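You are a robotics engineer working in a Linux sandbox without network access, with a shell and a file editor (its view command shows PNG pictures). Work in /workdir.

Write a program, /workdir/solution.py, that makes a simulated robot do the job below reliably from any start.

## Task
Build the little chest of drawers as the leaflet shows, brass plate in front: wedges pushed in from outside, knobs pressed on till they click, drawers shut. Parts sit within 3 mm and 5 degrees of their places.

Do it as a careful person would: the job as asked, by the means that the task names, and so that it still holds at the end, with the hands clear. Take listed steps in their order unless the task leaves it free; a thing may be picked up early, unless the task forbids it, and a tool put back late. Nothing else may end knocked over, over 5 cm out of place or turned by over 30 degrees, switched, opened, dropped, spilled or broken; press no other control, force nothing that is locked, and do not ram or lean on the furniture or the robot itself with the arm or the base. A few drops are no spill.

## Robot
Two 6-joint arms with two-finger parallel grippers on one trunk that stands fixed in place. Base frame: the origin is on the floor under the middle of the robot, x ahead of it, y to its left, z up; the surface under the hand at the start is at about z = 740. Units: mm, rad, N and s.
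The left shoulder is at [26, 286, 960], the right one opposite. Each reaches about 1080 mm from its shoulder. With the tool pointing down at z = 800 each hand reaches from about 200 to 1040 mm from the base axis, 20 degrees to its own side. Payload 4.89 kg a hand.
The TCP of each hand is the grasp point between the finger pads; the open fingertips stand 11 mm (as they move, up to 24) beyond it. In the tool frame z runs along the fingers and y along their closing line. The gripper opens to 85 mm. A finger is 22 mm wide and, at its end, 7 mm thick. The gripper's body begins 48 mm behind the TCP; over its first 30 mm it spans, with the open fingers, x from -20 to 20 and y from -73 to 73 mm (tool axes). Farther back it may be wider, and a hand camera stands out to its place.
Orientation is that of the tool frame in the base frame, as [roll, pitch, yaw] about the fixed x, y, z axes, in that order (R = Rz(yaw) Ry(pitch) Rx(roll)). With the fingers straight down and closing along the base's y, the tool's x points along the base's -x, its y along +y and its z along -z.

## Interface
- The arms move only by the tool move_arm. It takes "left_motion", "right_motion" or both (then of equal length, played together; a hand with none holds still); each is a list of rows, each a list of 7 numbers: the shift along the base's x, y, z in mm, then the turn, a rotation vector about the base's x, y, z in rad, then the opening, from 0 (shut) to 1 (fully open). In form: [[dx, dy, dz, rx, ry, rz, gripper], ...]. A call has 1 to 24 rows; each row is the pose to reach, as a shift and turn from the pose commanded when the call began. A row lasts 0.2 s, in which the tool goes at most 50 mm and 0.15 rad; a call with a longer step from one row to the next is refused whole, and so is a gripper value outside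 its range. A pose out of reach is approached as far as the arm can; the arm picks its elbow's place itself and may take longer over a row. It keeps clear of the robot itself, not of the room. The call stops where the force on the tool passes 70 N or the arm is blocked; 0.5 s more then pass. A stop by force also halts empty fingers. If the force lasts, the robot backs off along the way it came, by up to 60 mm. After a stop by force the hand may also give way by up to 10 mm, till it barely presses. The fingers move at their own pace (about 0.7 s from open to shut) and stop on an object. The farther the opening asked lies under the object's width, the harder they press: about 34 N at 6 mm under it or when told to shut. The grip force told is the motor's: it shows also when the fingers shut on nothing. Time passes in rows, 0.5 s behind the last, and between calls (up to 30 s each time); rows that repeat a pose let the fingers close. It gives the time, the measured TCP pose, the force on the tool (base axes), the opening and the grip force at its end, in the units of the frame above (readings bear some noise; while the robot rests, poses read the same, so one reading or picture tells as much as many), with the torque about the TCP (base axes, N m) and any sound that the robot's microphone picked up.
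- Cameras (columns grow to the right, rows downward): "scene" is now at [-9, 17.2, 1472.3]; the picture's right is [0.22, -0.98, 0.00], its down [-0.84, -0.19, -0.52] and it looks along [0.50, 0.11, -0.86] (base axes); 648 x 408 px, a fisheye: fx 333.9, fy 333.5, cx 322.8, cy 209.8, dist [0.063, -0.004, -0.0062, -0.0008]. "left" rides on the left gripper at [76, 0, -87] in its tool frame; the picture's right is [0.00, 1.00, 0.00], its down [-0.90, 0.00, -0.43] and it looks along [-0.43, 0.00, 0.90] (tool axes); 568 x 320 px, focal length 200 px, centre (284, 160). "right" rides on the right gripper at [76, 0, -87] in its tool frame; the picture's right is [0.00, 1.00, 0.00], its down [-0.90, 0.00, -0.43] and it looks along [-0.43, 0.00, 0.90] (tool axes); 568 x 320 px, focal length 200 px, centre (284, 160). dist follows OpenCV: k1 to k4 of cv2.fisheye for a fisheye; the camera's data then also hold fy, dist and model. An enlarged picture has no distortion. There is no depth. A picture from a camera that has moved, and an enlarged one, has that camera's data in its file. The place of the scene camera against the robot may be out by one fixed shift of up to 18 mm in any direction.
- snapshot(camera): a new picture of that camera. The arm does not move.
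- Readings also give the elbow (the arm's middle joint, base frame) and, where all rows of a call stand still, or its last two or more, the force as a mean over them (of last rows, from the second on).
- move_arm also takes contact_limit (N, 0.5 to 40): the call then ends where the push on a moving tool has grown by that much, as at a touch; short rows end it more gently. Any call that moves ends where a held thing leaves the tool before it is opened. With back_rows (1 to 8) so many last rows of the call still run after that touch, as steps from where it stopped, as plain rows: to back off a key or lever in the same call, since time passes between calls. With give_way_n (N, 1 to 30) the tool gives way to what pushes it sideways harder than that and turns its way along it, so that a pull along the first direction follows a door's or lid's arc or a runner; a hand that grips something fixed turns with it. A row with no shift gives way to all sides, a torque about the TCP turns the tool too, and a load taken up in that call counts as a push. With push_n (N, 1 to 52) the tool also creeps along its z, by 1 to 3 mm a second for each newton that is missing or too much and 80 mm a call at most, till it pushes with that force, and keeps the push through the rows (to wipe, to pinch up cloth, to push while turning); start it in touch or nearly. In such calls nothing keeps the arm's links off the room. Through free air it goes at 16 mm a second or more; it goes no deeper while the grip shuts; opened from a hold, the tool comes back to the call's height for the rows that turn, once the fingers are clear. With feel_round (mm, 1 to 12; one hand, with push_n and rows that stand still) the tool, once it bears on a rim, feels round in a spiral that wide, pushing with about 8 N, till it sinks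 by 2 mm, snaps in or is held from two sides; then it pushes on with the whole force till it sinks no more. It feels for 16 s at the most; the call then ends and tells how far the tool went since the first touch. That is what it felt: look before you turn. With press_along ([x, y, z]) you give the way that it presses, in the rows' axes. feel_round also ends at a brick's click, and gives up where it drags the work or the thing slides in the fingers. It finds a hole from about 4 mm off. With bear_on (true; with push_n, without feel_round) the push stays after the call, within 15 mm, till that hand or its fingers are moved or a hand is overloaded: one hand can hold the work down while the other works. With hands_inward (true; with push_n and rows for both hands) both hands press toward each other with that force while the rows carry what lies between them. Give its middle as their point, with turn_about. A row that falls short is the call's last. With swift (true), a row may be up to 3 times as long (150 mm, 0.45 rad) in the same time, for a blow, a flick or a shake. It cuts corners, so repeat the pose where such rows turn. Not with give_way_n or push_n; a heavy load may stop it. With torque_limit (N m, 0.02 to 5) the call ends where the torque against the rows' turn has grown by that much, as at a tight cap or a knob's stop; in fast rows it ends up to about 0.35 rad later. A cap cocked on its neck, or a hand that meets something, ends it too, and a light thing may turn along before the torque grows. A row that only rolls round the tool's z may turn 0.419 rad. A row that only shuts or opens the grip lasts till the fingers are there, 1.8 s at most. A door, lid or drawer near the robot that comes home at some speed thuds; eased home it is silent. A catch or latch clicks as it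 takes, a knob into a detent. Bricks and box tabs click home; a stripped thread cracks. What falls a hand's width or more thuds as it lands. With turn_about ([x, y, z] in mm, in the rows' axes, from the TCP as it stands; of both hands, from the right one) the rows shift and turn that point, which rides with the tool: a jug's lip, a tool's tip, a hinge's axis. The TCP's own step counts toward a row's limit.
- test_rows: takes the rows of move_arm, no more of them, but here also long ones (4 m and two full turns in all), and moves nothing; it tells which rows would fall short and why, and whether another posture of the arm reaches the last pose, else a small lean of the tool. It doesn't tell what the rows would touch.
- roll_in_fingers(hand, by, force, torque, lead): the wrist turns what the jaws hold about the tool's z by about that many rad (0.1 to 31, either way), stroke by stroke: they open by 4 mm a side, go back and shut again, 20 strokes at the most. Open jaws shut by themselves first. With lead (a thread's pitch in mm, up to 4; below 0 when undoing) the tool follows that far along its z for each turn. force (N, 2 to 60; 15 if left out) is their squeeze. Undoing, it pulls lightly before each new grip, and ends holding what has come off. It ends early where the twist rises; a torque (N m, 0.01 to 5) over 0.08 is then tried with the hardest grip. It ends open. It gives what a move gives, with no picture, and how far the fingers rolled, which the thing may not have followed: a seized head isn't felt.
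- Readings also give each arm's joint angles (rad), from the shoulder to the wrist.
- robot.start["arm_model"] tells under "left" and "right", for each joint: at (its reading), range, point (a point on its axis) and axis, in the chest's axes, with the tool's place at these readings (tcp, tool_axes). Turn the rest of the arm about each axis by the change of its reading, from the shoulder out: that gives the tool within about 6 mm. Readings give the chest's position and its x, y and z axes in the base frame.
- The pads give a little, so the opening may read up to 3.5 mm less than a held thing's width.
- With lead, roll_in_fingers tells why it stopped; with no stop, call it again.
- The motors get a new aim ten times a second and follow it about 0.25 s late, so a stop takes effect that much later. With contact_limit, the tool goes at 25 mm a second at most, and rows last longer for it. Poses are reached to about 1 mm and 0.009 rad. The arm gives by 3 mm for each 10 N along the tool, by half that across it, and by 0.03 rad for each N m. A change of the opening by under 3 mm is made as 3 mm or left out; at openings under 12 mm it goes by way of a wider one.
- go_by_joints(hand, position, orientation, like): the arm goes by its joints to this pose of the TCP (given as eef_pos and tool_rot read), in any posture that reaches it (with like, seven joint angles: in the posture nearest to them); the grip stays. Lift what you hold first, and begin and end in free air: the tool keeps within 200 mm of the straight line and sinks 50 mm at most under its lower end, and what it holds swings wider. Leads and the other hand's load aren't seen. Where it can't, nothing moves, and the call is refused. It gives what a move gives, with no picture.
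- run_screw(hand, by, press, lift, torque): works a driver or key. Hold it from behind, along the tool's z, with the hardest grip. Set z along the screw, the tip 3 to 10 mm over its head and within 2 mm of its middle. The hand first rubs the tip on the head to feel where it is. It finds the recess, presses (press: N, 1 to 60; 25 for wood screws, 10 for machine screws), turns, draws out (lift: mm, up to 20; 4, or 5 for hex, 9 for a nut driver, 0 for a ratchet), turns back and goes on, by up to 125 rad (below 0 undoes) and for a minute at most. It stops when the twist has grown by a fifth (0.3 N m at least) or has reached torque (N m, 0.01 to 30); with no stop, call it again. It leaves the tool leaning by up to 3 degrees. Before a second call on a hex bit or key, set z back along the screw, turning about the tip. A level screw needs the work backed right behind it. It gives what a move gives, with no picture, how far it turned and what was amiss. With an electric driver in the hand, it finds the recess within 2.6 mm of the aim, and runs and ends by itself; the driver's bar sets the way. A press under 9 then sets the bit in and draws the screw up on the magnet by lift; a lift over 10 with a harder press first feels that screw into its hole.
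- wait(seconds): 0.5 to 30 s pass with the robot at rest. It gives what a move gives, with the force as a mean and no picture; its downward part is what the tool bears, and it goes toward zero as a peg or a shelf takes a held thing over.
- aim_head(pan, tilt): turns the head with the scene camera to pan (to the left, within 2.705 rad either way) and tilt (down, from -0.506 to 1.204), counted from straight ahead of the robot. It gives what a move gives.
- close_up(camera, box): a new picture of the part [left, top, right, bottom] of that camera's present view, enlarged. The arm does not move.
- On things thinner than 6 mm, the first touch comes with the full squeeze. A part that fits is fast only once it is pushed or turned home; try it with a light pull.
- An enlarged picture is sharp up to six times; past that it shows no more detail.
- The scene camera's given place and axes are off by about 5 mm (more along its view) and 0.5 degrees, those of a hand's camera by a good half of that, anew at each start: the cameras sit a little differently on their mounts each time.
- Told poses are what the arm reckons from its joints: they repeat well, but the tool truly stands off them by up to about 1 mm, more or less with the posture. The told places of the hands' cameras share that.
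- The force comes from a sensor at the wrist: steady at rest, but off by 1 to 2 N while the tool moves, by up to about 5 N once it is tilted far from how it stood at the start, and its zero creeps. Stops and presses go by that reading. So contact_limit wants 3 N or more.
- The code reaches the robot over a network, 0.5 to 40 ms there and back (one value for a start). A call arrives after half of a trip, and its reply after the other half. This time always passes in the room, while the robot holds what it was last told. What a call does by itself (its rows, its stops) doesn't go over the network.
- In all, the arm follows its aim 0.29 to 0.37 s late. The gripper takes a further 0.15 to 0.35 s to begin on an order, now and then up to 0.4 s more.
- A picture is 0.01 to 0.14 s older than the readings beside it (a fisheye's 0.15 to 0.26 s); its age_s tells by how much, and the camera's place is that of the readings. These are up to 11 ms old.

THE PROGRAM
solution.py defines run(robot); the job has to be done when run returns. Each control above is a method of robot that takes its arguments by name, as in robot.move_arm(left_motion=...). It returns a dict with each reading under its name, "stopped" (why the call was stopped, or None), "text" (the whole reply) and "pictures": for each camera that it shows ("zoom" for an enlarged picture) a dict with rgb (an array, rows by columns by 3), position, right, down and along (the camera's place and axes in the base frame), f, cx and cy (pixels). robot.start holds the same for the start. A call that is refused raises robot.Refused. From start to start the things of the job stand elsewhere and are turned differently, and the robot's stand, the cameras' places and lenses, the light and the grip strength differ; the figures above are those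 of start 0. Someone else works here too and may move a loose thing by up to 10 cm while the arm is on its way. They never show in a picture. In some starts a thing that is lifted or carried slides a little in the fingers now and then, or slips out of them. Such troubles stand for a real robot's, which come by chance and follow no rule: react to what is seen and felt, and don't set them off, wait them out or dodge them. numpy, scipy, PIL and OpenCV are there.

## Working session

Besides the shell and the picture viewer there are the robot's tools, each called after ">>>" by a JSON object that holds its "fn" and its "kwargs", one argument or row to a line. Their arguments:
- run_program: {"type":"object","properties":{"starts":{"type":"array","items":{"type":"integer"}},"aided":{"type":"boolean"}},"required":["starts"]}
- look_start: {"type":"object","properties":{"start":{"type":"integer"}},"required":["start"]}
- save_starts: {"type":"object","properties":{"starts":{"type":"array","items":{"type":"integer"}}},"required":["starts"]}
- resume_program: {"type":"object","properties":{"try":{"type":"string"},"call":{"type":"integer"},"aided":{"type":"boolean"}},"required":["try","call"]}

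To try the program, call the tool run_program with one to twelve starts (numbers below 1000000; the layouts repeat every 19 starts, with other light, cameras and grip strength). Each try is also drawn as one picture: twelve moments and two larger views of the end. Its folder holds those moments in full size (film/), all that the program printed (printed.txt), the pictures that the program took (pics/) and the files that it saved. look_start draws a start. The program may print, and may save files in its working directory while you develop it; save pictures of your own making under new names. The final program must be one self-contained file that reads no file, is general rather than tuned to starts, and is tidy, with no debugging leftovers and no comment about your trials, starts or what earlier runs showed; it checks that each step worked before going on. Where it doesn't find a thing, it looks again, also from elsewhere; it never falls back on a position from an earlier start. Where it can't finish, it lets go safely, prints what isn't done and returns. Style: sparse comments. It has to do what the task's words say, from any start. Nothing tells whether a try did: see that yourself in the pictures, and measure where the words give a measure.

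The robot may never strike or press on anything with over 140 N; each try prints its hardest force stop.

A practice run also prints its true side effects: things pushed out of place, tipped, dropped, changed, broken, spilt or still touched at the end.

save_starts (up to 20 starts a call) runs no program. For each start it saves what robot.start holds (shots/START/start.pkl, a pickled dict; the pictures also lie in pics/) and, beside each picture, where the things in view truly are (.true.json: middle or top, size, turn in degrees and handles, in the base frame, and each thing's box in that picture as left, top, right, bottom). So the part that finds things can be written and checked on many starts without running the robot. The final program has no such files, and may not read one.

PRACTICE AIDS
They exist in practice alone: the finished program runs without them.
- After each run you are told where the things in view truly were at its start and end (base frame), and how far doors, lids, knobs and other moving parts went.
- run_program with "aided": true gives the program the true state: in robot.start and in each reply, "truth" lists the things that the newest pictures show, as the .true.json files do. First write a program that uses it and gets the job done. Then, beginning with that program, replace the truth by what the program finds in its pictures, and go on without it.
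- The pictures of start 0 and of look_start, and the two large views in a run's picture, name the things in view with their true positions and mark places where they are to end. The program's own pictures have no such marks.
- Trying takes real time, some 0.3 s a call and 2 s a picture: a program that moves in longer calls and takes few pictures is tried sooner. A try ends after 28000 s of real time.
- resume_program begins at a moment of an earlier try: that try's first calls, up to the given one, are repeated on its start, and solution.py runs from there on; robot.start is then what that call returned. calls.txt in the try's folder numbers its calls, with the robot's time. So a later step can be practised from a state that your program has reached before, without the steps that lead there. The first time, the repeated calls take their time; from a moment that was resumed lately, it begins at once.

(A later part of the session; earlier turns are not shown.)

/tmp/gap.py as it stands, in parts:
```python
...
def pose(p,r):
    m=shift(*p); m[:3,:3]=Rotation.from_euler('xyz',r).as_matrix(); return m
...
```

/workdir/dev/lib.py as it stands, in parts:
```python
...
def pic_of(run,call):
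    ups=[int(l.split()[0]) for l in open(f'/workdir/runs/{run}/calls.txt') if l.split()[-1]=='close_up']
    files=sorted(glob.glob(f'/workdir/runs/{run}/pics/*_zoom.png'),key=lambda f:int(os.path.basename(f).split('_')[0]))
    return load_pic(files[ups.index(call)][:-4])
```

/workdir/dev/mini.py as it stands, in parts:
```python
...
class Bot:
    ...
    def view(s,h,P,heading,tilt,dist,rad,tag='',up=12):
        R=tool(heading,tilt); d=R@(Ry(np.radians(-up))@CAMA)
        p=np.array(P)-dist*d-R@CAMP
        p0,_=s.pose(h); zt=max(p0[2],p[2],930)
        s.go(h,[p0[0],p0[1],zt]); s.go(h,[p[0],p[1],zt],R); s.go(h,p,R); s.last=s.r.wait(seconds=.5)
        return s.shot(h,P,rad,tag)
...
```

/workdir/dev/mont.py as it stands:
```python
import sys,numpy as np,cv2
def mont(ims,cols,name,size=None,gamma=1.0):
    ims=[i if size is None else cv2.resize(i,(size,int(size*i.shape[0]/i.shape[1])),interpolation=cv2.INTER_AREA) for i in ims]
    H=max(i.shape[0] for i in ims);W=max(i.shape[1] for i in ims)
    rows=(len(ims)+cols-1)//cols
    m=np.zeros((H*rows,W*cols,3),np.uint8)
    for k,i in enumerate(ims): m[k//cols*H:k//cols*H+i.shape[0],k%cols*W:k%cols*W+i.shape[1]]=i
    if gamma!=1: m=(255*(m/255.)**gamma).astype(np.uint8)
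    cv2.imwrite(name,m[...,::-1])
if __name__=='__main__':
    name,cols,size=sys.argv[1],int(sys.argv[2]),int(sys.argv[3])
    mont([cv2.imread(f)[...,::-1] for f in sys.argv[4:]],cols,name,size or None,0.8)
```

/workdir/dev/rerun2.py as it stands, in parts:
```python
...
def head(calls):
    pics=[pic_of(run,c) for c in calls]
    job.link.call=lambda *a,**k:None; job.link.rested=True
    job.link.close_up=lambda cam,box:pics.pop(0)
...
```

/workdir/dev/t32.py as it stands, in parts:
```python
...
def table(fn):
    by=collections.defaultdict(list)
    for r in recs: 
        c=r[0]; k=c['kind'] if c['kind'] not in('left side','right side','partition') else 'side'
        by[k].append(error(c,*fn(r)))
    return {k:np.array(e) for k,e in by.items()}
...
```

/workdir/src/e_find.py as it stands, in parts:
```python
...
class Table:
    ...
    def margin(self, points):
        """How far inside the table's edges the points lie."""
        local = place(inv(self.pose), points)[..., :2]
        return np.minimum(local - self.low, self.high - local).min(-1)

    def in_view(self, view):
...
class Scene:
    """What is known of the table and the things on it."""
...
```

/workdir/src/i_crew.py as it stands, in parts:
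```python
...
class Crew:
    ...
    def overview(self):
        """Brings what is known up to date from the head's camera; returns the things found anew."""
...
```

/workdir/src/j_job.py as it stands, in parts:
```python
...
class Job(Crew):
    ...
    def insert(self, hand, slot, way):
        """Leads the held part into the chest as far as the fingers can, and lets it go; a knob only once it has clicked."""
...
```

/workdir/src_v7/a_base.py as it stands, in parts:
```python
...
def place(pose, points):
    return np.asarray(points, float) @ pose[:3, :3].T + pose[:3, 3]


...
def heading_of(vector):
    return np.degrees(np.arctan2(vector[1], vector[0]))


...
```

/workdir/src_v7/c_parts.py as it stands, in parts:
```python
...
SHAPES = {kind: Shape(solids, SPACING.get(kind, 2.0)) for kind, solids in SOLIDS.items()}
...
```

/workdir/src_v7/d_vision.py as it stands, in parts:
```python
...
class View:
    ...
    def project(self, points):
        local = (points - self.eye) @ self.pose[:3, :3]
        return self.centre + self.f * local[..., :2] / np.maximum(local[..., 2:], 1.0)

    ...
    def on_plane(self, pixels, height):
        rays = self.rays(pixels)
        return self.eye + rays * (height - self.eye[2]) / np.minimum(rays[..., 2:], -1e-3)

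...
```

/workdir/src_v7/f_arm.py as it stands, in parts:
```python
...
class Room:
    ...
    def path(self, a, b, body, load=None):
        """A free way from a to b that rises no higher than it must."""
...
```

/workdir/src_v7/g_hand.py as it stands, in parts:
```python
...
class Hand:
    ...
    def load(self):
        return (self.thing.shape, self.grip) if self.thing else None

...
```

>>> {"fn": "run_program", "kwargs": {
  "starts": [139992,149854,159735,169618,179481,189362,199233,209112,218962,228839,238710,248587]
}}

```text
start 139992: the program ran to its end; ended at 1365 s after 758 calls; force stops 0; side effects: none; picture: runs/031_start139992/film.png
truly, at the start (base frame, mm): chest plinth middle [412.0, 33.0, 749.0], turned -99.0 degrees; left chest side middle [449.0, 305.0, 813.0], turned -83.0 degrees; right chest side middle [463.0, 186.0, 813.0], turned -83.0 degrees; chest partition middle [456.0, 245.0, 796.0], turned -83.0 degrees; chest backboard middle [537.0, 255.0, 789.0], turned -83.0 degrees; chest shelf middle [310.0, -328.0, 744.0], turned 169.0 degrees; chest shelf middle [464.0, -313.0, 744.0], turned -83.0 degrees; chest cover board middle [311.0, 260.0, 757.0], turned -89.0 degrees; tusk wedge middle [525.0, -20.0, 747.0], turned 161.0 degrees; tusk wedge middle [600.0, -97.0, 747.0], turned 114.0 degrees; small drawer middle [262.0, 7.0, 758.0], turned -69.0 degrees; small drawer middle [291.0, -164.0, 758.0], turned -120.0 degrees; small drawer middle [411.0, -118.0, 758.0], turned -104.0 degrees; small drawer middle [419.0, -222.0, 758.0], turned -96.0 degrees; drawer knob middle [636.0, -233.0, 763.0], turned -69.0 degrees; drawer knob middle [672.0, -219.0, 763.0], turned -69.0 degrees
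truly, at the end (base frame, mm): chest plinth middle [521.0, 16.0, 749.0], turned -93.0 degrees; left chest side middle [525.0, 80.0, 809.0], turned -93.0 degrees; right chest side middle [517.0, -48.0, 809.0], turned -93.0 degrees; chest partition middle [516.0, 17.0, 792.0], turned -94.0 degrees; chest backboard middle [560.0, 14.0, 797.0], turned -93.0 degrees; chest shelf middle [518.0, 49.0, 799.0], turned -93.0 degrees; chest cover board middle [521.0, 16.0, 857.0], turned -93.0 degrees; tusk wedge middle [517.0, -46.0, 859.0], turned 87.0 degrees; tusk wedge middle [525.0, 78.0, 859.0], turned -94.0 degrees; small drawer middle [515.0, -16.0, 776.0], turned -94.0 degrees; small drawer middle [518.0, 49.0, 776.0], turned -93.0 degrees; small drawer middle [518.0, 49.0, 821.0], turned -93.0 degrees; small drawer middle [515.0, -15.0, 821.0], turned -93.0 degrees; drawer knob middle [473.0, 51.0, 821.0], turned -93.0 degrees; drawer knob middle [473.0, 51.0, 776.0], turned 87.0 degrees; drawer knob middle [469.0, -12.0, 821.0], turned -94.0 degrees
Setback: the plinth is not where it was
The chest is built.

start 149854: the program ran to its end; ended at 1516 s after 830 calls; force stops 0; side effects: none; picture: runs/031_start149854/film.png
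truly, at the start (base frame, mm): chest plinth middle [692.0, 154.0, 749.0], turned 122.0 degrees; left chest side middle [924.0, 274.0, 813.0], turned -139.0 degrees; right chest side middle [834.0, 194.0, 813.0], turned -139.0 degrees; chest partition middle [879.0, 234.0, 796.0], turned -139.0 degrees; chest backboard middle [933.0, 173.0, 789.0], turned -139.0 degrees; chest shelf middle [378.0, 28.0, 744.0], turned -126.0 degrees; chest shelf middle [503.0, -130.0, 744.0], turned 137.0 degrees; chest cover board middle [864.0, 418.0, 757.0], turned 45.0 degrees; tusk wedge middle [729.0, -72.0, 747.0], turned -141.0 degrees; tusk wedge middle [676.0, -162.0, 747.0], turned 34.0 degrees; small drawer middle [525.0, 115.0, 758.0], turned -139.0 degrees; small drawer middle [485.0, 33.0, 758.0], turned -134.0 degrees; small drawer middle [629.0, 33.0, 758.0], turned -134.0 degrees; small drawer middle [600.0, -49.0, 758.0], turned -143.0 degrees; drawer knob middle [587.0, -183.0, 763.0], turned -145.0 degrees; drawer knob middle [609.0, -214.0, 763.0], turned -145.0 degrees
truly, at the end (base frame, mm): chest plinth middle [706.0, 198.0, 749.0], turned -71.0 degrees; left chest side middle [686.0, 258.0, 809.0], turned -71.0 degrees; right chest side middle [728.0, 137.0, 809.0], turned -71.0 degrees; chest partition middle [701.0, 196.0, 792.0], turned -71.0 degrees; chest backboard middle [743.0, 210.0, 797.0], turned 109.0 degrees; chest shelf middle [692.0, 226.0, 799.0], turned -71.0 degrees; chest shelf middle [713.0, 166.0, 799.0], turned 109.0 degrees; chest cover board middle [706.0, 198.0, 857.0], turned -71.0 degrees; tusk wedge middle [727.0, 139.0, 859.0], turned 109.0 degrees; tusk wedge middle [686.0, 257.0, 859.0], turned -71.0 degrees; small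 drawer middle [712.0, 166.0, 776.0], turned -71.0 degrees; small drawer middle [691.0, 226.0, 821.0], turned -71.0 degrees; small drawer middle [712.0, 166.0, 821.0], turned -71.0 degrees; small drawer middle [691.0, 227.0, 776.0], turned -71.0 degrees; drawer knob middle [670.0, 151.0, 821.0], turned -71.0 degrees; drawer knob middle [648.0, 212.0, 776.0], turned -71.0 degrees
Setback: the plinth is not where it was
The chest is built.

start 159735: the program ran to its end; ended at 1382 s after 742 calls; force stops 0; side effects: none; picture: runs/031_start159735/film.png
truly, at the start (base frame, mm): chest plinth middle [674.0, 245.0, 749.0], turned 93.0 degrees; left chest side middle [963.0, 404.0, 813.0], turned -146.0 degrees; right chest side middle [864.0, 336.0, 813.0], turned -146.0 degrees; chest partition middle [913.0, 370.0, 796.0], turned -146.0 degrees; chest backboard middle [960.0, 303.0, 789.0], turned -146.0 degrees; chest shelf middle [355.0, 39.0, 744.0], turned -125.0 degrees; chest shelf middle [447.0, -33.0, 744.0], turned -125.0 degrees; chest cover board middle [802.0, 494.0, 757.0], turned -139.0 degrees; tusk wedge middle [706.0, 62.0, 747.0], turned -132.0 degrees; tusk wedge middle [645.0, 19.0, 747.0], turned 172.0 degrees; small drawer middle [484.0, 199.0, 758.0], turned -144.0 degrees; small drawer middle [449.0, 103.0, 758.0], turned -158.0 degrees; small drawer middle [580.0, 84.0, 758.0], turned -133.0 degrees; small drawer middle [561.0, -6.0, 758.0], turned -134.0 degrees; drawer knob middle [553.0, -99.0, 763.0], turned -144.0 degrees; drawer knob middle [575.0, -129.0, 763.0], turned -144.0 degrees
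truly, at the end (base frame, mm): chest plinth middle [715.0, 274.0, 749.0], turned -73.0 degrees; left chest side middle [696.0, 335.0, 809.0], turned -73.0 degrees; right chest side middle [734.0, 213.0, 809.0], turned -72.0 degrees; chest partition middle [710.0, 272.0, 792.0], turned -73.0 degrees; chest backboard middle [752.0, 286.0, 797.0], turned 107.0 degrees; chest shelf middle [720.0, 242.0, 799.0], turned -73.0 degrees; chest shelf middle [701.0, 303.0, 799.0], turned -73.0 degrees; chest cover board middle [715.0, 274.0, 857.0], turned 107.0 degrees; tusk wedge middle [696.0, 333.0, 859.0], turned -73.0 degrees; tusk wedge middle [734.0, 214.0, 859.0], turned 108.0 degrees; small drawer middle [720.0, 242.0, 776.0], turned -73.0 degrees; small drawer middle [701.0, 303.0, 776.0], turned -73.0 degrees; small drawer middle [720.0, 243.0, 821.0], turned -72.0 degrees; small drawer middle [701.0, 303.0, 821.0], turned -73.0 degrees; drawer knob middle [657.0, 290.0, 776.0], turned -73.0 degrees; drawer knob middle [677.0, 229.0, 776.0], turned -73.0 degrees
Setback: the drawer slipped out of the left hand
The chest is built.

start 169618: the program ran to its end; ended at 1362 s after 729 calls; force stops 0; side effects: none; picture: runs/031_start169618/film.png
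truly, at the start (base frame, mm): chest plinth middle [728.0, -42.0, 749.0], turned 178.0 degrees; left chest side middle [882.0, 212.0, 813.0], turned -134.0 degrees; right chest side middle [798.0, 126.0, 813.0], turned -134.0 degrees; chest partition middle [840.0, 169.0, 796.0], turned -134.0 degrees; chest backboard middle [899.0, 112.0, 789.0], turned -134.0 degrees; chest shelf middle [347.0, -153.0, 744.0], turned -35.0 degrees; chest shelf middle [473.0, -266.0, 744.0], turned -123.0 degrees; chest cover board middle [758.0, 283.0, 757.0], turned -140.0 degrees; tusk wedge middle [669.0, -182.0, 747.0], turned -131.0 degrees; tusk wedge middle [646.0, -304.0, 747.0], turned -74.0 degrees; small drawer middle [545.0, 47.0, 758.0], turned -132.0 degrees; small drawer middle [419.0, -25.0, 758.0], turned -130.0 degrees; small drawer middle [585.0, -127.0, 758.0], turned -130.0 degrees; small drawer middle [467.0, -126.0, 758.0], turned -154.0 degrees; drawer knob middle [571.0, -331.0, 763.0], turned -142.0 degrees; drawer knob middle [594.0, -361.0, 763.0], turned -142.0 degrees
truly, at the end (base frame, mm): chest plinth middle [667.0, 67.0, 749.0], turned -72.0 degrees; left chest side middle [648.0, 127.0, 809.0], turned -72.0 degrees; right chest side middle [687.0, 6.0, 809.0], turned -72.0 degrees; chest partition middle [662.0, 65.0, 792.0], turned -72.0 degrees; chest backboard middle [704.0, 78.0, 797.0], turned 108.0 degrees; chest shelf middle [673.0, 35.0, 799.0], turned 108.0 degrees; chest shelf middle [653.0, 96.0, 799.0], turned -72.0 degrees; chest cover board middle [667.0, 67.0, 857.0], turned 108.0 degrees; tusk wedge middle [687.0, 7.0, 859.0], turned 108.0 degrees; tusk wedge middle [648.0, 126.0, 859.0], turned -72.0 degrees; small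 drawer middle [673.0, 34.0, 821.0], turned -72.0 degrees; small drawer middle [653.0, 95.0, 776.0], turned -72.0 degrees; small drawer middle [653.0, 95.0, 821.0], turned -72.0 degrees; small drawer middle [673.0, 35.0, 776.0], turned -72.0 degrees; drawer knob middle [610.0, 81.0, 821.0], turned -72.0 degrees; drawer knob middle [610.0, 81.0, 776.0], turned 108.0 degrees
Setback: the drawer is not where it was
The chest is built.

start 179481: the program ran to its end; ended at 1389 s after 754 calls; force stops 0; side effects: none; picture: runs/031_start179481/film.png
truly, at the start (base frame, mm): chest plinth middle [689.0, -109.0, 749.0], turned -48.0 degrees; left chest side middle [835.0, 97.0, 813.0], turned -112.0 degrees; right chest side middle [790.0, -15.0, 813.0], turned -112.0 degrees; chest partition middle [812.0, 41.0, 796.0], turned -112.0 degrees; chest backboard middle [888.0, 11.0, 789.0], turned -112.0 degrees; chest shelf middle [327.0, -232.0, 744.0], turned 48.0 degrees; chest shelf middle [543.0, -408.0, 744.0], turned 118.0 degrees; chest cover board middle [783.0, 237.0, 757.0], turned -130.0 degrees; tusk wedge middle [660.0, -238.0, 747.0], turned 115.0 degrees; tusk wedge middle [611.0, -321.0, 747.0], turned 5.0 degrees; small drawer middle [492.0, -72.0, 758.0], turned -140.0 degrees; small drawer middle [390.0, -162.0, 758.0], turned -123.0 degrees; small drawer middle [572.0, -146.0, 758.0], turned -134.0 degrees; small drawer middle [529.0, -247.0, 758.0], turned -152.0 degrees; drawer knob middle [446.0, -266.0, 763.0], turned -152.0 degrees; drawer knob middle [463.0, -300.0, 763.0], turned -152.0 degrees
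truly, at the end (base frame, mm): chest plinth middle [695.0, 0.0, 749.0], turned -115.0 degrees; left chest side middle [723.0, 59.0, 809.0], turned -115.0 degrees; right chest side middle [668.0, -58.0, 809.0], turned -115.0 degrees; chest partition middle [690.0, 3.0, 792.0], turned -115.0 degrees; chest backboard middle [731.0, -15.0, 797.0], turned -115.0 degrees; chest shelf middle [705.0, 32.0, 799.0], turned 65.0 degrees; chest shelf middle [677.0, -26.0, 799.0], turned 65.0 degrees; chest cover board middle [695.0, 0.0, 857.0], turned 65.0 degrees; tusk wedge middle [669.0, -56.0, 859.0], turned 65.0 degrees; tusk wedge middle [722.0, 57.0, 859.0], turned -115.0 degrees; small drawer middle [678.0, -26.0, 821.0], turned -115.0 degrees; small drawer middle [705.0, 31.0, 776.0], turned -115.0 degrees; small drawer middle [705.0, 31.0, 821.0], turned -115.0 degrees; small drawer middle [677.0, -27.0, 776.0], turned -115.0 degrees; drawer knob middle [637.0, -7.0, 821.0], turned -115.0 degrees; drawer knob middle [664.0, 51.0, 821.0], turned -115.0 degrees
Setback: the cover slipped out of the left hand
Setback: the plinth is not to be seen
The chest is built.

start 189362: the program ran to its end; ended at 1327 s after 706 calls; force stops 0; side effects: none; picture: runs/031_start189362/film.png
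truly, at the start (base frame, mm): chest plinth middle [659.0, 116.0, 749.0], turned -135.0 degrees; left chest side middle [943.0, 275.0, 813.0], turned -136.0 degrees; right chest side middle [857.0, 192.0, 813.0], turned -136.0 degrees; chest partition middle [900.0, 233.0, 796.0], turned -136.0 degrees; chest backboard middle [957.0, 174.0, 789.0], turned -136.0 degrees; chest shelf middle [308.0, -78.0, 744.0], turned 134.0 degrees; chest shelf middle [424.0, -157.0, 744.0], turned -130.0 degrees; chest cover board middle [759.0, 338.0, 757.0], turned -143.0 degrees; tusk wedge middle [683.0, -7.0, 747.0], turned 138.0 degrees; tusk wedge middle [610.0, -161.0, 747.0], turned -163.0 degrees; small drawer middle [477.0, 110.0, 758.0], turned -134.0 degrees; small drawer middle [425.0, -19.0, 758.0], turned -153.0 degrees; small drawer middle [539.0, -1.0, 758.0], turned -115.0 degrees; small drawer middle [510.0, -106.0, 758.0], turned -125.0 degrees; drawer knob middle [509.0, -210.0, 763.0], turned -144.0 degrees; drawer knob middle [531.0, -241.0, 763.0], turned -144.0 degrees
truly, at the end (base frame, mm): chest plinth middle [663.0, 130.0, 749.0], turned -130.0 degrees; left chest side middle [704.0, 179.0, 809.0], turned -130.0 degrees; right chest side middle [622.0, 81.0, 809.0], turned -130.0 degrees; chest partition middle [658.0, 134.0, 792.0], turned -130.0 degrees; chest backboard middle [692.0, 106.0, 797.0], turned -130.0 degrees; chest shelf middle [638.0, 109.0, 799.0], turned -130.0 degrees; chest shelf middle [680.0, 158.0, 799.0], turned -130.0 degrees; chest cover board middle [662.0, 130.0, 857.0], turned -130.0 degrees; tusk wedge middle [622.0, 83.0, 859.0], turned 50.0 degrees; tusk wedge middle [703.0, 178.0, 859.0], turned -130.0 degrees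; small drawer middle [639.0, 109.0, 776.0], turned -130.0 degrees; small drawer middle [679.0, 157.0, 776.0], turned -130.0 degrees; small drawer middle [639.0, 109.0, 821.0], turned -130.0 degrees; small drawer middle [679.0, 158.0, 821.0], turned -130.0 degrees; drawer knob middle [645.0, 187.0, 821.0], turned 50.0 degrees; drawer knob middle [604.0, 138.0, 776.0], turned 49.0 degrees
The chest is built.

start 199233: the program ran to its end; ended at 1296 s after 717 calls; force stops 0; side effects: none; picture: runs/031_start199233/film.png
truly, at the start (base frame, mm): chest plinth middle [560.0, 3.0, 749.0], turned 77.0 degrees; left chest side middle [603.0, 309.0, 813.0], turned -72.0 degrees; right chest side middle [640.0, 195.0, 813.0], turned -72.0 degrees; chest partition middle [621.0, 252.0, 796.0], turned -72.0 degrees; chest backboard middle [699.0, 277.0, 789.0], turned -72.0 degrees; chest shelf middle [401.0, -367.0, 744.0], turned -10.0 degrees; chest shelf middle [574.0, -365.0, 744.0], turned 121.0 degrees; chest cover board middle [462.0, 295.0, 757.0], turned -83.0 degrees; tusk wedge middle [729.0, -95.0, 747.0], turned -52.0 degrees; tusk wedge middle [735.0, -175.0, 747.0], turned 36.0 degrees; small drawer middle [405.0, -99.0, 758.0], turned -102.0 degrees; small drawer middle [421.0, -236.0, 758.0], turned -86.0 degrees; small drawer middle [606.0, -165.0, 758.0], turned -100.0 degrees; small drawer middle [527.0, -258.0, 758.0], turned -124.0 degrees; drawer knob middle [726.0, -282.0, 763.0], turned -89.0 degrees; drawer knob middle [774.0, -241.0, 746.0], turned 67.0 degrees
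truly, at the end (base frame, mm): chest plinth middle [592.0, 5.0, 749.0], turned -100.0 degrees; left chest side middle [603.0, 68.0, 809.0], turned -100.0 degrees; right chest side middle [581.0, -58.0, 809.0], turned -100.0 degrees; chest partition middle [586.0, 6.0, 792.0], turned -100.0 degrees; chest backboard middle [630.0, -1.0, 797.0], turned -100.0 degrees; chest shelf middle [593.0, 37.0, 799.0], turned 80.0 degrees; chest cover board middle [592.0, 5.0, 857.0], turned -100.0 degrees; tusk wedge middle [581.0, -56.0, 859.0], turned 80.0 degrees; tusk wedge middle [603.0, 66.0, 859.0], turned -100.0 degrees; small drawer middle [582.0, -25.0, 821.0], turned -100.0 degrees; small drawer middle [592.0, 37.0, 776.0], turned -100.0 degrees; small drawer middle [582.0, -26.0, 776.0], turned -100.0 degrees; small drawer middle [593.0, 37.0, 821.0], turned -100.0 degrees; drawer knob middle [537.0, -18.0, 821.0], turned -100.0 degrees; drawer knob middle [548.0, 45.0, 776.0], turned 80.0 degrees; drawer knob middle [537.0, -18.0, 776.0], turned -100.0 degrees
The chest is built.

start 209112: the program ran to its end; ended at 1312 s after 709 calls; force stops 0; side effects: none; picture: runs/031_start209112/film.png
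truly, at the start (base frame, mm): chest plinth middle [759.0, 0.0, 749.0], turned -20.0 degrees; left chest side middle [939.0, 273.0, 813.0], turned -117.0 degrees; right chest side middle [884.0, 166.0, 813.0], turned -117.0 degrees; chest partition middle [912.0, 219.0, 796.0], turned -117.0 degrees; chest backboard middle [984.0, 182.0, 789.0], turned -117.0 degrees; chest shelf middle [365.0, -88.0, 744.0], turned -35.0 degrees; chest shelf middle [660.0, -328.0, 744.0], turned -117.0 degrees; chest cover board middle [657.0, 200.0, 757.0], turned -145.0 degrees; tusk wedge middle [710.0, -177.0, 747.0], turned -135.0 degrees; tusk wedge middle [616.0, -201.0, 747.0], turned 18.0 degrees; small drawer middle [520.0, 7.0, 758.0], turned -134.0 degrees; small drawer middle [450.0, -40.0, 758.0], turned -128.0 degrees; small drawer middle [636.0, -82.0, 758.0], turned -136.0 degrees; small drawer middle [559.0, -122.0, 758.0], turned -121.0 degrees; drawer knob middle [498.0, -181.0, 763.0], turned -147.0 degrees; drawer knob middle [519.0, -213.0, 763.0], turned -147.0 degrees
truly, at the end (base frame, mm): chest plinth middle [760.0, 43.0, 749.0], turned -123.0 degrees; left chest side middle [796.0, 97.0, 809.0], turned -123.0 degrees; right chest side middle [726.0, -10.0, 809.0], turned -123.0 degrees; chest partition middle [756.0, 46.0, 792.0], turned -123.0 degrees; chest backboard middle [793.0, 22.0, 797.0], turned -123.0 degrees; chest shelf middle [774.0, 73.0, 799.0], turned 57.0 degrees; chest shelf middle [739.0, 19.0, 799.0], turned -123.0 degrees; chest cover board middle [760.0, 43.0, 857.0], turned -123.0 degrees; tusk wedge middle [726.0, -9.0, 859.0], turned 57.0 degrees; tusk wedge middle [794.0, 96.0, 859.0], turned -123.0 degrees; small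 drawer middle [774.0, 73.0, 776.0], turned -123.0 degrees; small drawer middle [774.0, 73.0, 821.0], turned -123.0 degrees; small drawer middle [739.0, 19.0, 776.0], turned -123.0 degrees; small drawer middle [739.0, 19.0, 821.0], turned -123.0 degrees; drawer knob middle [701.0, 44.0, 821.0], turned -123.0 degrees; drawer knob middle [701.0, 44.0, 776.0], turned -123.0 degrees
The chest is built.

start 218962: the program ran to its end; ended at 1366 s after 727 calls; force stops 0; side effects: none; picture: runs/031_start218962/film.png
truly, at the start (base frame, mm): chest plinth middle [730.0, -6.0, 749.0], turned -42.0 degrees; left chest side middle [936.0, 132.0, 813.0], turned -128.0 degrees; right chest side middle [862.0, 38.0, 813.0], turned -128.0 degrees; chest partition middle [899.0, 85.0, 796.0], turned -128.0 degrees; chest backboard middle [963.0, 34.0, 789.0], turned -128.0 degrees; chest shelf middle [361.0, -207.0, 744.0], turned -155.0 degrees; chest shelf middle [434.0, -329.0, 744.0], turned -133.0 degrees; chest cover board middle [777.0, 223.0, 757.0], turned -127.0 degrees; tusk wedge middle [691.0, -283.0, 747.0], turned -126.0 degrees; tusk wedge middle [560.0, -260.0, 747.0], turned 96.0 degrees; small drawer middle [567.0, -57.0, 758.0], turned -128.0 degrees; small drawer middle [444.0, -66.0, 758.0], turned -152.0 degrees; small drawer middle [649.0, -155.0, 758.0], turned -104.0 degrees; small drawer middle [486.0, -193.0, 758.0], turned -131.0 degrees; drawer knob middle [531.0, -341.0, 763.0], turned -138.0 degrees; drawer knob middle [557.0, -369.0, 763.0], turned -138.0 degrees
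truly, at the end (base frame, mm): chest plinth middle [699.0, 18.0, 749.0], turned -70.0 degrees; left chest side middle [678.0, 78.0, 809.0], turned -70.0 degrees; right chest side middle [721.0, -43.0, 809.0], turned -70.0 degrees; chest partition middle [694.0, 16.0, 792.0], turned -71.0 degrees; chest backboard middle [736.0, 30.0, 797.0], turned -70.0 degrees; chest shelf middle [684.0, 46.0, 799.0], turned -70.0 degrees; chest shelf middle [706.0, -15.0, 799.0], turned -70.0 degrees; chest cover board middle [699.0, 18.0, 857.0], turned 110.0 degrees; tusk wedge middle [720.0, -41.0, 859.0], turned 110.0 degrees; tusk wedge middle [678.0, 76.0, 859.0], turned -70.0 degrees; small drawer middle [706.0, -15.0, 821.0], turned -70.0 degrees; small drawer middle [705.0, -14.0, 776.0], turned -71.0 degrees; small drawer middle [684.0, 46.0, 821.0], turned -71.0 degrees; small drawer middle [684.0, 46.0, 776.0], turned -70.0 degrees; drawer knob middle [641.0, 31.0, 821.0], turned -71.0 degrees; drawer knob middle [641.0, 31.0, 776.0], turned -70.0 degrees
The chest is built.

start 228839: the program ran to its end; ended at 1194 s after 623 calls; force stops 0; side effects: none; picture: runs/031_start228839/film.png
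truly, at the start (base frame, mm): chest plinth middle [628.0, 215.0, 749.0], turned -76.0 degrees; left chest side middle [933.0, 338.0, 813.0], turned -124.0 degrees; right chest side middle [867.0, 238.0, 813.0], turned -124.0 degrees; chest partition middle [900.0, 288.0, 796.0], turned -124.0 degrees; chest backboard middle [968.0, 243.0, 789.0], turned -124.0 degrees; chest shelf middle [334.0, 18.0, 744.0], turned -174.0 degrees; chest shelf middle [431.0, -87.0, 744.0], turned -133.0 degrees; chest cover board middle [800.0, 414.0, 757.0], turned -128.0 degrees; tusk wedge middle [701.0, 78.0, 747.0], turned -171.0 degrees; tusk wedge middle [634.0, -115.0, 747.0], turned 20.0 degrees; small drawer middle [478.0, 164.0, 758.0], turned -130.0 degrees; small drawer middle [415.0, 111.0, 758.0], turned -125.0 degrees; small drawer middle [529.0, 66.0, 758.0], turned -128.0 degrees; small drawer middle [496.0, -20.0, 758.0], turned -144.0 degrees; drawer knob middle [515.0, -124.0, 763.0], turned -150.0 degrees; drawer knob middle [534.0, -157.0, 763.0], turned -150.0 degrees
truly, at the end (base frame, mm): chest plinth middle [730.0, 75.0, 762.0], turned -127.0 degrees; left chest side middle [933.0, 338.0, 813.0], turned -124.0 degrees; right chest side middle [867.0, 238.0, 813.0], turned -124.0 degrees; chest partition middle [900.0, 288.0, 796.0], turned -124.0 degrees; chest backboard middle [968.0, 243.0, 789.0], turned -124.0 degrees; chest shelf middle [334.0, 18.0, 744.0], turned -174.0 degrees; chest shelf middle [431.0, -87.0, 744.0], turned -133.0 degrees; chest cover board middle [800.0, 414.0, 757.0], turned -128.0 degrees; tusk wedge middle [701.0, 77.0, 748.0], turned -171.0 degrees; tusk wedge middle [634.0, -115.0, 747.0], turned 20.0 degrees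; small drawer middle [478.0, 164.0, 758.0], turned -130.0 degrees; small drawer middle [415.0, 111.0, 758.0], turned -125.0 degrees; small drawer middle [529.0, 66.0, 758.0], turned -128.0 degrees; small drawer middle [496.0, -20.0, 758.0], turned -144.0 degrees; drawer knob middle [515.0, -124.0, 763.0], turned -150.0 degrees; drawer knob middle [534.0, -157.0, 763.0], turned -150.0 degrees
Setback: the plinth is not where it was
Setback: the plinth is not to be seen
Setback: the plinth is not to be seen
Setback: the plinth is not to be seen
Setback: the plinth is not to be seen
Setback: the plinth is not to be seen
Setback: the plinth is not to be seen
Setback: the plinth is not to be seen
Not done: left side, right side, partition, back, cover, wedge, wedge, shelf, shelf, drawer, drawer, drawer, drawer, knob, knob, knob, knob

start 238710: the program ran to its end; ended at 1276 s after 697 calls; force stops 0; side effects: none; picture: runs/031_start238710/film.png
truly, at the start (base frame, mm): chest plinth middle [618.0, 128.0, 749.0], turned 140.0 degrees; left chest side middle [891.0, 210.0, 813.0], turned -143.0 degrees; right chest side middle [796.0, 137.0, 813.0], turned -143.0 degrees; chest partition middle [843.0, 173.0, 796.0], turned -143.0 degrees; chest backboard middle [893.0, 108.0, 789.0], turned -143.0 degrees; chest shelf middle [335.0, -95.0, 744.0], turned 56.0 degrees; chest shelf middle [453.0, -179.0, 744.0], turned -134.0 degrees; chest cover board middle [805.0, 349.0, 757.0], turned -134.0 degrees; tusk wedge middle [741.0, -50.0, 747.0], turned -103.0 degrees; tusk wedge middle [672.0, -180.0, 747.0], turned 44.0 degrees; small drawer middle [498.0, 79.0, 758.0], turned -128.0 degrees; small drawer middle [382.0, 22.0, 758.0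], turned -146.0 degrees; small drawer middle [595.0, -55.0, 758.0], turned -141.0 degrees; small drawer middle [483.0, -92.0, 758.0], turned -124.0 degrees; drawer knob middle [509.0, -228.0, 763.0], turned -127.0 degrees; drawer knob middle [539.0, -251.0, 763.0], turned -127.0 degrees
truly, at the end (base frame, mm): chest plinth middle [653.0, 142.0, 749.0], turned -71.0 degrees; left chest side middle [632.0, 202.0, 809.0], turned -71.0 degrees; right chest side middle [674.0, 81.0, 809.0], turned -71.0 degrees; chest partition middle [648.0, 140.0, 792.0], turned -71.0 degrees; chest backboard middle [689.0, 155.0, 797.0], turned 109.0 degrees; chest shelf middle [638.0, 171.0, 799.0], turned 110.0 degrees; chest shelf middle [659.0, 110.0, 799.0], turned 110.0 degrees; chest cover board middle [653.0, 142.0, 857.0], turned 109.0 degrees; tusk wedge middle [632.0, 201.0, 859.0], turned -71.0 degrees; tusk wedge middle [673.0, 83.0, 859.0], turned 109.0 degrees; small drawer middle [638.0, 170.0, 776.0], turned -70.0 degrees; small drawer middle [659.0, 110.0, 776.0], turned -71.0 degrees; small drawer middle [659.0, 110.0, 821.0], turned -71.0 degrees; small drawer middle [637.0, 171.0, 821.0], turned -70.0 degrees; drawer knob middle [595.0, 154.0, 776.0], turned -69.0 degrees; drawer knob middle [616.0, 95.0, 776.0], turned -71.0 degrees
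The chest is built.

start 248587: the program ran to its end; ended at 1424 s after 784 calls; force stops 0; side effects: none; picture: runs/031_start248587/film.png
truly, at the start (base frame, mm): chest plinth middle [623.0, 55.0, 749.0], turned 114.0 degrees; left chest side middle [905.0, 250.0, 813.0], turned -113.0 degrees; right chest side middle [858.0, 140.0, 813.0], turned -113.0 degrees; chest partition middle [882.0, 195.0, 796.0], turned -113.0 degrees; chest backboard middle [957.0, 163.0, 789.0], turned -113.0 degrees; chest shelf middle [390.0, -188.0, 744.0], turned 59.0 degrees; chest shelf middle [656.0, -388.0, 744.0], turned 144.0 degrees; chest cover board middle [786.0, 338.0, 757.0], turned 38.0 degrees; tusk wedge middle [719.0, -117.0, 747.0], turned 41.0 degrees; tusk wedge middle [645.0, -188.0, 747.0], turned 72.0 degrees; small drawer middle [426.0, 19.0, 758.0], turned -140.0 degrees; small drawer middle [364.0, -29.0, 758.0], turned -130.0 degrees; small drawer middle [542.0, -70.0, 758.0], turned -147.0 degrees; small drawer middle [504.0, -162.0, 758.0], turned -130.0 degrees; drawer knob middle [470.0, -221.0, 747.0], turned -118.0 degrees; drawer knob middle [500.0, -278.0, 763.0], turned -137.0 degrees
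truly, at the end (base frame, mm): chest plinth middle [682.0, 109.0, 749.0], turned -72.0 degrees; left chest side middle [663.0, 170.0, 809.0], turned -72.0 degrees; right chest side middle [702.0, 47.0, 809.0], turned -72.0 degrees; chest partition middle [677.0, 107.0, 792.0], turned -73.0 degrees; chest backboard middle [719.0, 120.0, 797.0], turned 108.0 degrees; chest shelf middle [668.0, 138.0, 799.0], turned 108.0 degrees; chest shelf middle [687.0, 76.0, 799.0], turned 108.0 degrees; chest cover board middle [682.0, 108.0, 857.0], turned -72.0 degrees; tusk wedge middle [663.0, 168.0, 859.0], turned -72.0 degrees; tusk wedge middle [701.0, 49.0, 859.0], turned 108.0 degrees; small drawer middle [687.0, 77.0, 776.0], turned -73.0 degrees; small drawer middle [668.0, 138.0, 776.0], turned -72.0 degrees; small drawer middle [687.0, 77.0, 821.0], turned -72.0 degrees; small drawer middle [668.0, 137.0, 821.0], turned -72.0 degrees; drawer knob middle [625.0, 124.0, 776.0], turned -72.0 degrees; drawer knob middle [644.0, 64.0, 776.0], turned -73.0 degrees
Setback: the plinth slipped out of the left hand
Setback: the drawer is not where it was
The chest is built.
```

```bash
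cd /workdir && grep -v TRUE runs/031_start228839/log.txt | cut -c1-190 | head -40; ls runs/031_start228839/seen | grep jpg | head -24 | tr '\n' ' '
```

```text
missing {} gone []
lens left 4 [-1.12 -0.54 -1.36  0.48  0.21 -0.  ] [628.5  215.51 757.9 ] 1.7
lens right 4 [-0.34  2.32 -2.17  0.05  0.15  0.11] [628.11 215.51 757.93] 0.93
site 3.76 []
site at [728.  80. 758.] -124.69
take plinth left 0.18 [628.11 215.51 757.93]
  inspect plinth [0.82] 530 [ 0.08  0.29 -0.05 -0.01  0.02 -0.16]
  at grasp [ 0.09  0.18 -0.  ] [0.3 0.  0.3]
  width 51.6 [0.5 0.  0.4]
   feel [ 0.43 -0.29 15.39] [ 0.5 -0.3 -0.9]
  down 13.6 [ 0.5 -0.3 -0.9]
  inspect plinth [0.28] 526 [ 7.18 -3.93  0.58  0.03 -0.04 -1.9 ]
SETBACK at call 54 Failed the plinth is not where it was | inspect:1725 < set_down:1867 < bring:1874 < carry:1891 < site_plinth:2019 < take_stock:2281
missing {'plinth': 1} gone ['wedge']
SETBACK at call 136 Failed the plinth is not to be seen | chest:1558 < take_stock:2280
missing {'plinth': 1} gone []
SETBACK at call 217 Failed the plinth is not to be seen | chest:1558 < take_stock:2280
missing {'plinth': 1} gone []
SETBACK at call 298 Failed the plinth is not to be seen | chest:1558 < take_stock:2280
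missing {'plinth': 1} gone []
SETBACK at call 379 Failed the plinth is not to be seen | chest:1558 < take_stock:2280
missing {'plinth': 1} gone []
SETBACK at call 460 Failed the plinth is not to be seen | chest:1558 < take_stock:2280
missing {'plinth': 1} gone []
SETBACK at call 541 Failed the plinth is not to be seen | chest:1558 < take_stock:2280
missing {'plinth': 1} gone []
SETBACK at call 622 Failed the plinth is not to be seen | chest:1558 < take_stock:2280
0008_overview.jpg 0011_calibrate.jpg 0014_calibrate.jpg 0017_calibrate.jpg 0020_calibrate.jpg 0025_calibrate.jpg 0028_calibrate.jpg 0031_calibrate.jpg 0034_calibrate.jpg 0040_inspect_plinth.jpg 0054_lost_plinth.jpg 0062_overview.jpg 0066_hunt.jpg 0069_hunt.jpg 0075_hunt.jpg 0078_hunt.jpg 0081_hunt.jpg 0085_hunt.jpg 0089_hunt.jpg 0092_hunt.jpg 0096_hunt.jpg 0100_hunt.jpg 0103_hunt.jpg 0106_hunt.jpg 
```

```bash
cd /workdir && S=runs/031_start228839/seen; python3 dev/mont.py pics/m.png 2 700 $S/0008_overview.jpg $S/0040_inspect_plinth.jpg $S/0054_lost_plinth.jpg $S/0062_overview.jpg
```

```text
(no output)
```

View /workdir/pics/m.png

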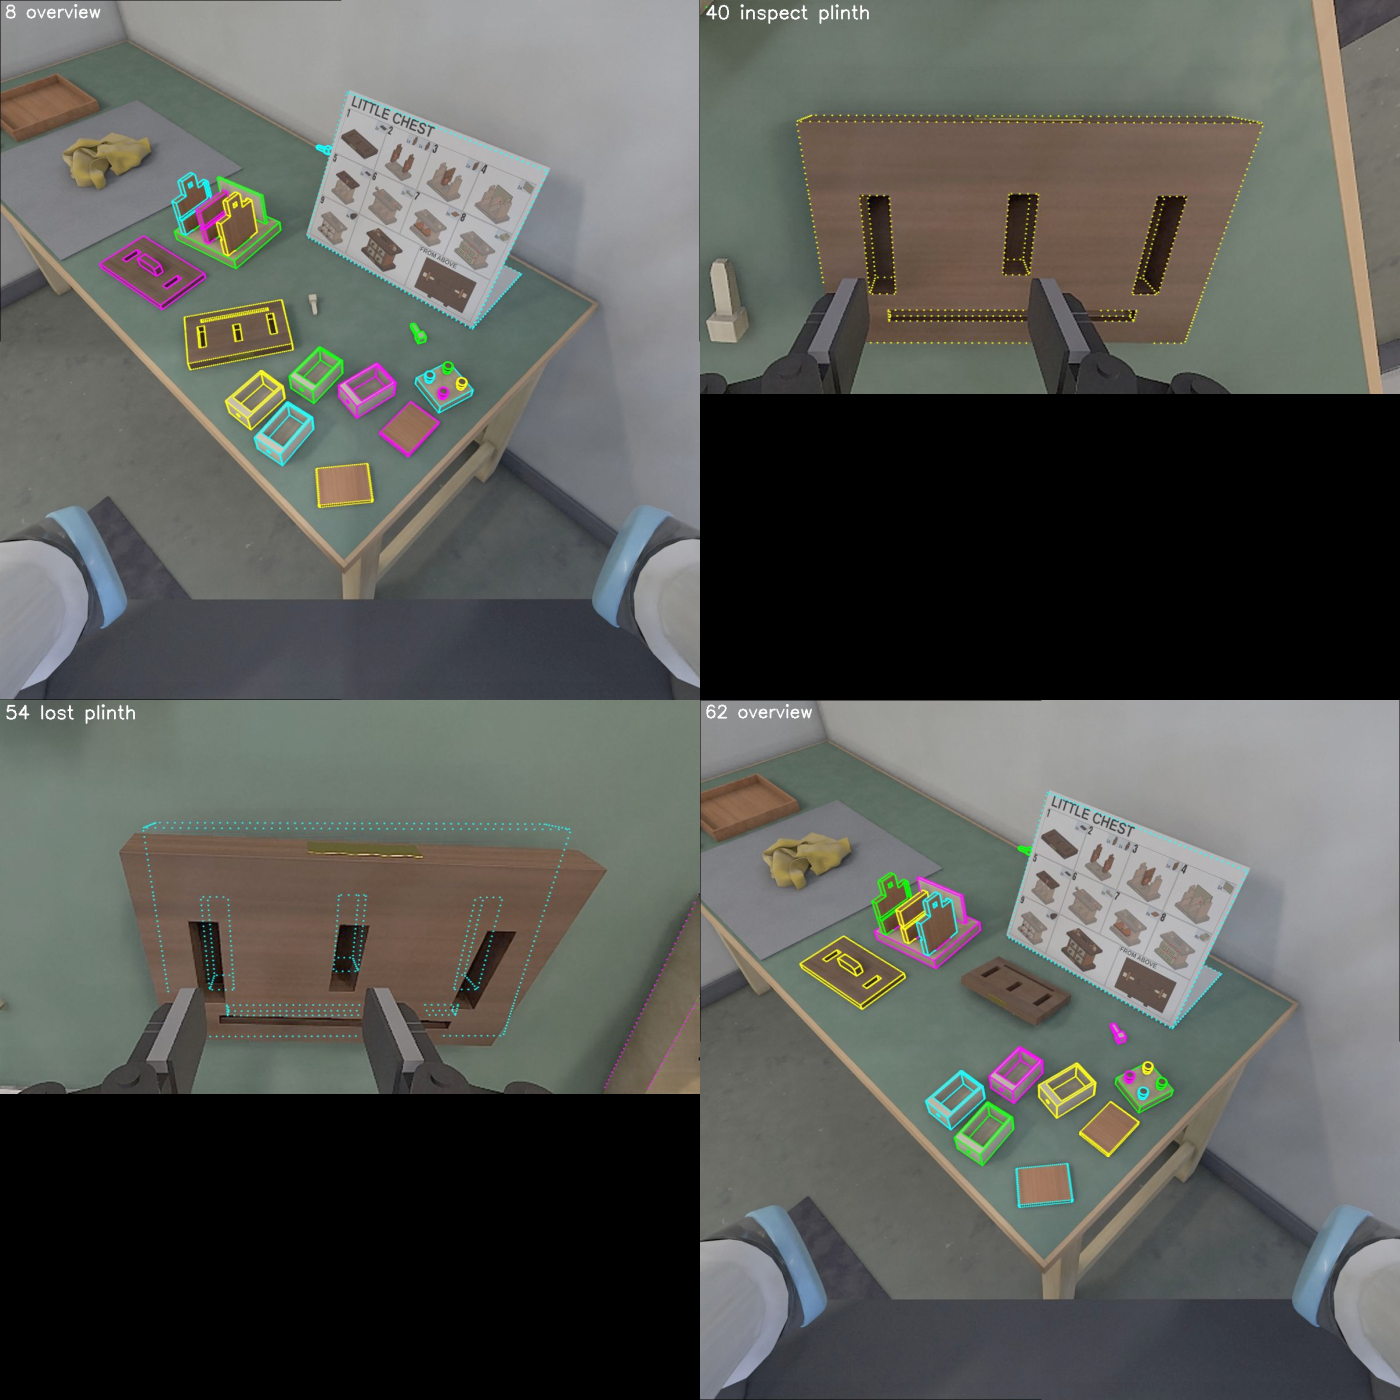

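```bash
cd /workdir && cat > dev/overview.py <<'EOF'
# replays the first overview of runs and lists the candidates for a kind
import sys; sys.path.insert(0,'dev')
from lib import *
import lib
def first_overview(run,verbose=None):
    class R:
        class Refused(Exception): pass
        start=pickle.load(open('shots/129597/start.pkl','rb'))
    job=Job(R()); pics=[pic_of(run,c) for c in range(5,9)]
    job.link.call=lambda *a,**k:None; job.link.close_up=lambda cam,box:pics.pop(0); job.park_both=lambda:None
    lib.show=lambda *a:None
    if verbose:
        old=Scene.sureness
        def told(self,view,thing,fit,others=None):
            s=old(self,view,thing,fit,others)
            if thing.kind==verbose: print(place(fit.pose,thing.shape.middle).round(),fit.pose[2,:3].round(1),round(heading_of(fit.pose[:3,0])),'match',round(fit.match,2),'sure',round(s,2),'margin',round(float(self.table.margin(thing.middle))))
            return s
        Scene.sureness=told
    job.overview()
    return job
if __name__=='__main__':
    job=first_overview(sys.argv[1],sys.argv[2]); v=job.head.view
    print(job.scene.table.low,job.scene.table.high)
    ims=[np.dstack([(v.colours[c]*255).astype(np.uint8)]*3) for c in ('green','pale')]
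    ims[0][...,0]=job.scene.table.in_view(v)*150
    cv2.imwrite('pics/m.png',cv2.resize(np.hstack(ims),None,fx=.6,fy=.6,interpolation=cv2.INTER_AREA))
    px=v.project(np.array([701,78,747.])).astype(int); print(px, v.colours.tints[px[1]-12:px[1]+13:6,px[0]])
EOF
timeout 200 python3 dev/overview.py 031_start228839 wedge
```

```text
[ 631. -125.  747.] [0. 0. 1.] 19 match 0.74 sure 0.74 margin 208
[ 623. -126.  747.] [0. 0. 1.] -165 match 0.34 sure 0.18 margin 202
[ 626. -128.  747.] [0. 0. 1.] -149 match 0.3 sure 0.15 margin 202
[ 632. -134.  747.] [0. 0. 1.] -8 match 0.35 sure 0.11 margin 199
[1257.   68.  747.] [0. 0. 1.] 51 match 0.47 sure 0.47 margin 28
[ 606. -124.  747.] [0. 0. 1.] 156 match 0.23 sure 0.05 margin 189
[1255.   66.  747.] [0. 0. 1.] -139 match 0.45 sure 0.45 margin 28
[1238.   61.  746.] [0. 0. 1.] 155 match 0.09 sure 0.03 margin 32
[-1929.46   115.19] [-171.19  829.14]
[533 524] [[ 0.27 -0.03  0.64]
 [ 0.26 -0.04  0.3 ]
 [ 0.16 -0.02 -0.12]
 [ 0.04 -0.   -0.15]
 [ 0.04  0.   -0.09]]
```

View /workdir/pics/m.png

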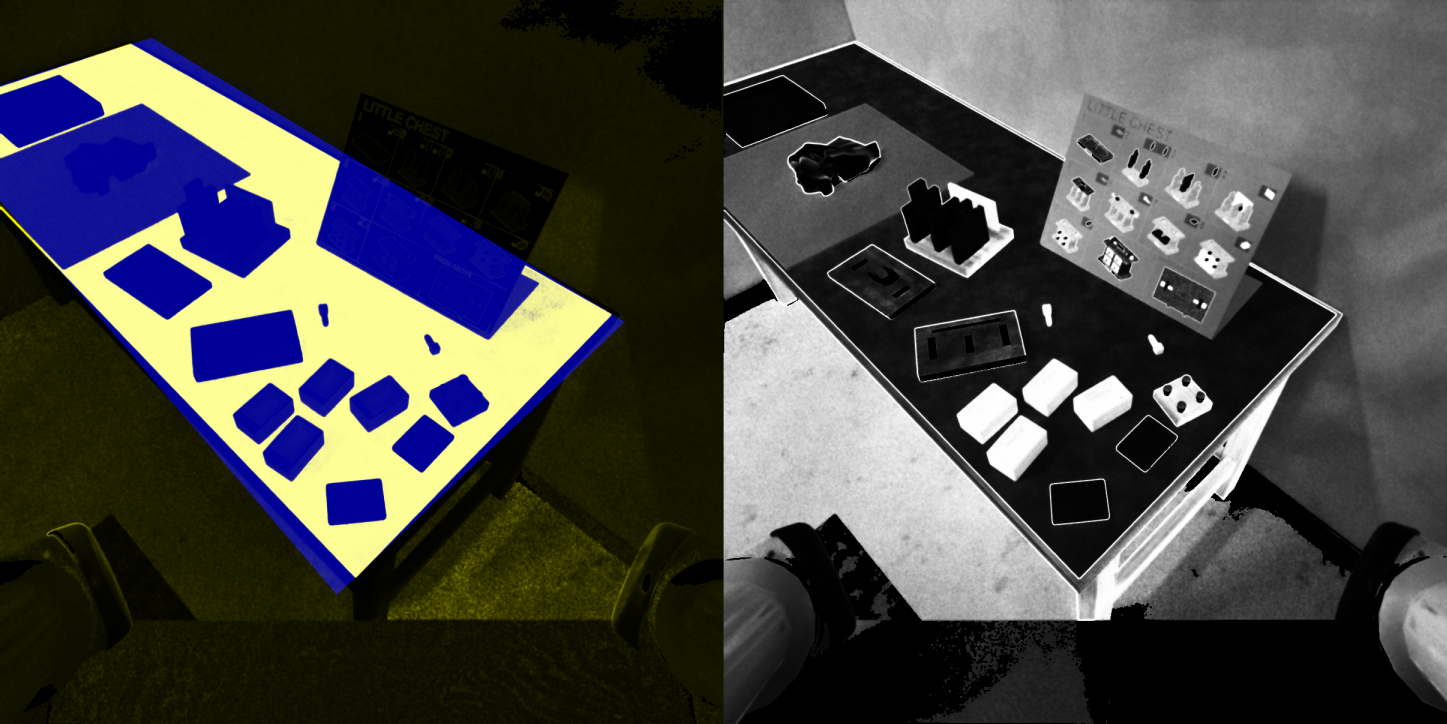

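```bash
cd /workdir && cat > /tmp/cells.py <<'EOF'
import sys; sys.path.insert(0,'dev')
from overview import *
import lib
old=lib.patches
def told(view,mask,shape,rests,period):
    out=old(view,mask,shape,rests,period)
    if shape is SHAPES['wedge']:
        rows,columns=np.nonzero(mask[::3,::3]>0.5); spots=view.on_plane(np.c_[columns,rows]*3.0,747)
        cells,counts=np.unique(np.round(spots[:,:2]/(1.2*shape.radius)),axis=0,return_counts=True)
        order=np.argsort(-counts); d=np.linalg.norm(cells[order]*1.2*shape.radius-(701,78),axis=1)
        print(len(cells),'cells; ranks of the wedge',np.flatnonzero(d<35),counts[order][d<35],'top',counts[order][[0,10,20,39]])
        print([(round(s,2),p[:2,3].round().tolist()) for s,p in out][:14])
    return out
lib.patches=told
first_overview('031_start228839')
EOF
timeout 200 python3 /tmp/cells.py; ls shots | wc -l; ls dev
```

```text
292 cells; ranks of the wedge [ 44  59  65 117] [15 13 12  7] top [74 32 21 16]
[(0.75, [633.0, -125.0]), (0.55, [625.0, -125.0]), (0.51, [628.0, -129.0]), (0.49, [338.0, 150.0]), (0.49, [321.0, 134.0]), (0.49, [331.0, 144.0]), (0.49, [342.0, 156.0]), (0.48, [336.0, 149.0]), (0.48, [357.0, 169.0]), (0.48, [366.0, 179.0]), (0.47, [325.0, 138.0]), (0.47, [357.0, 169.0]), (0.47, [311.0, 124.0]), (0.47, [310.0, 123.0])]
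20
build.py
cases.py
fake.py
fake2.py
lg.sh
lib.py
lint.py
mini.py
mont.py
off_left0.pkl
off_right0.pkl
ortho.py
overview.py
replay.py
rerun.py
rerun2.py
sub.py
t1.py
t10.py
t11.py
t12.py
t13.py
t14.py
t15.py
t16.py
t17.py
t18.py
t19.py
t2.py
t20.py
t21.py
t22.py
t23.py
t24.py
t25.py
t26.py
t27.py
t28.py
t29.py
t3.py
t30.py
t31.py
t32.py
t33.py
t34.py
t35.py
t36.py
t37.py
t38.py
t39.py
t4.py
t40.py
t41.py
t42.py
t5.py
t6.py
t7.py
t8.py
t9.py
truth.py
```

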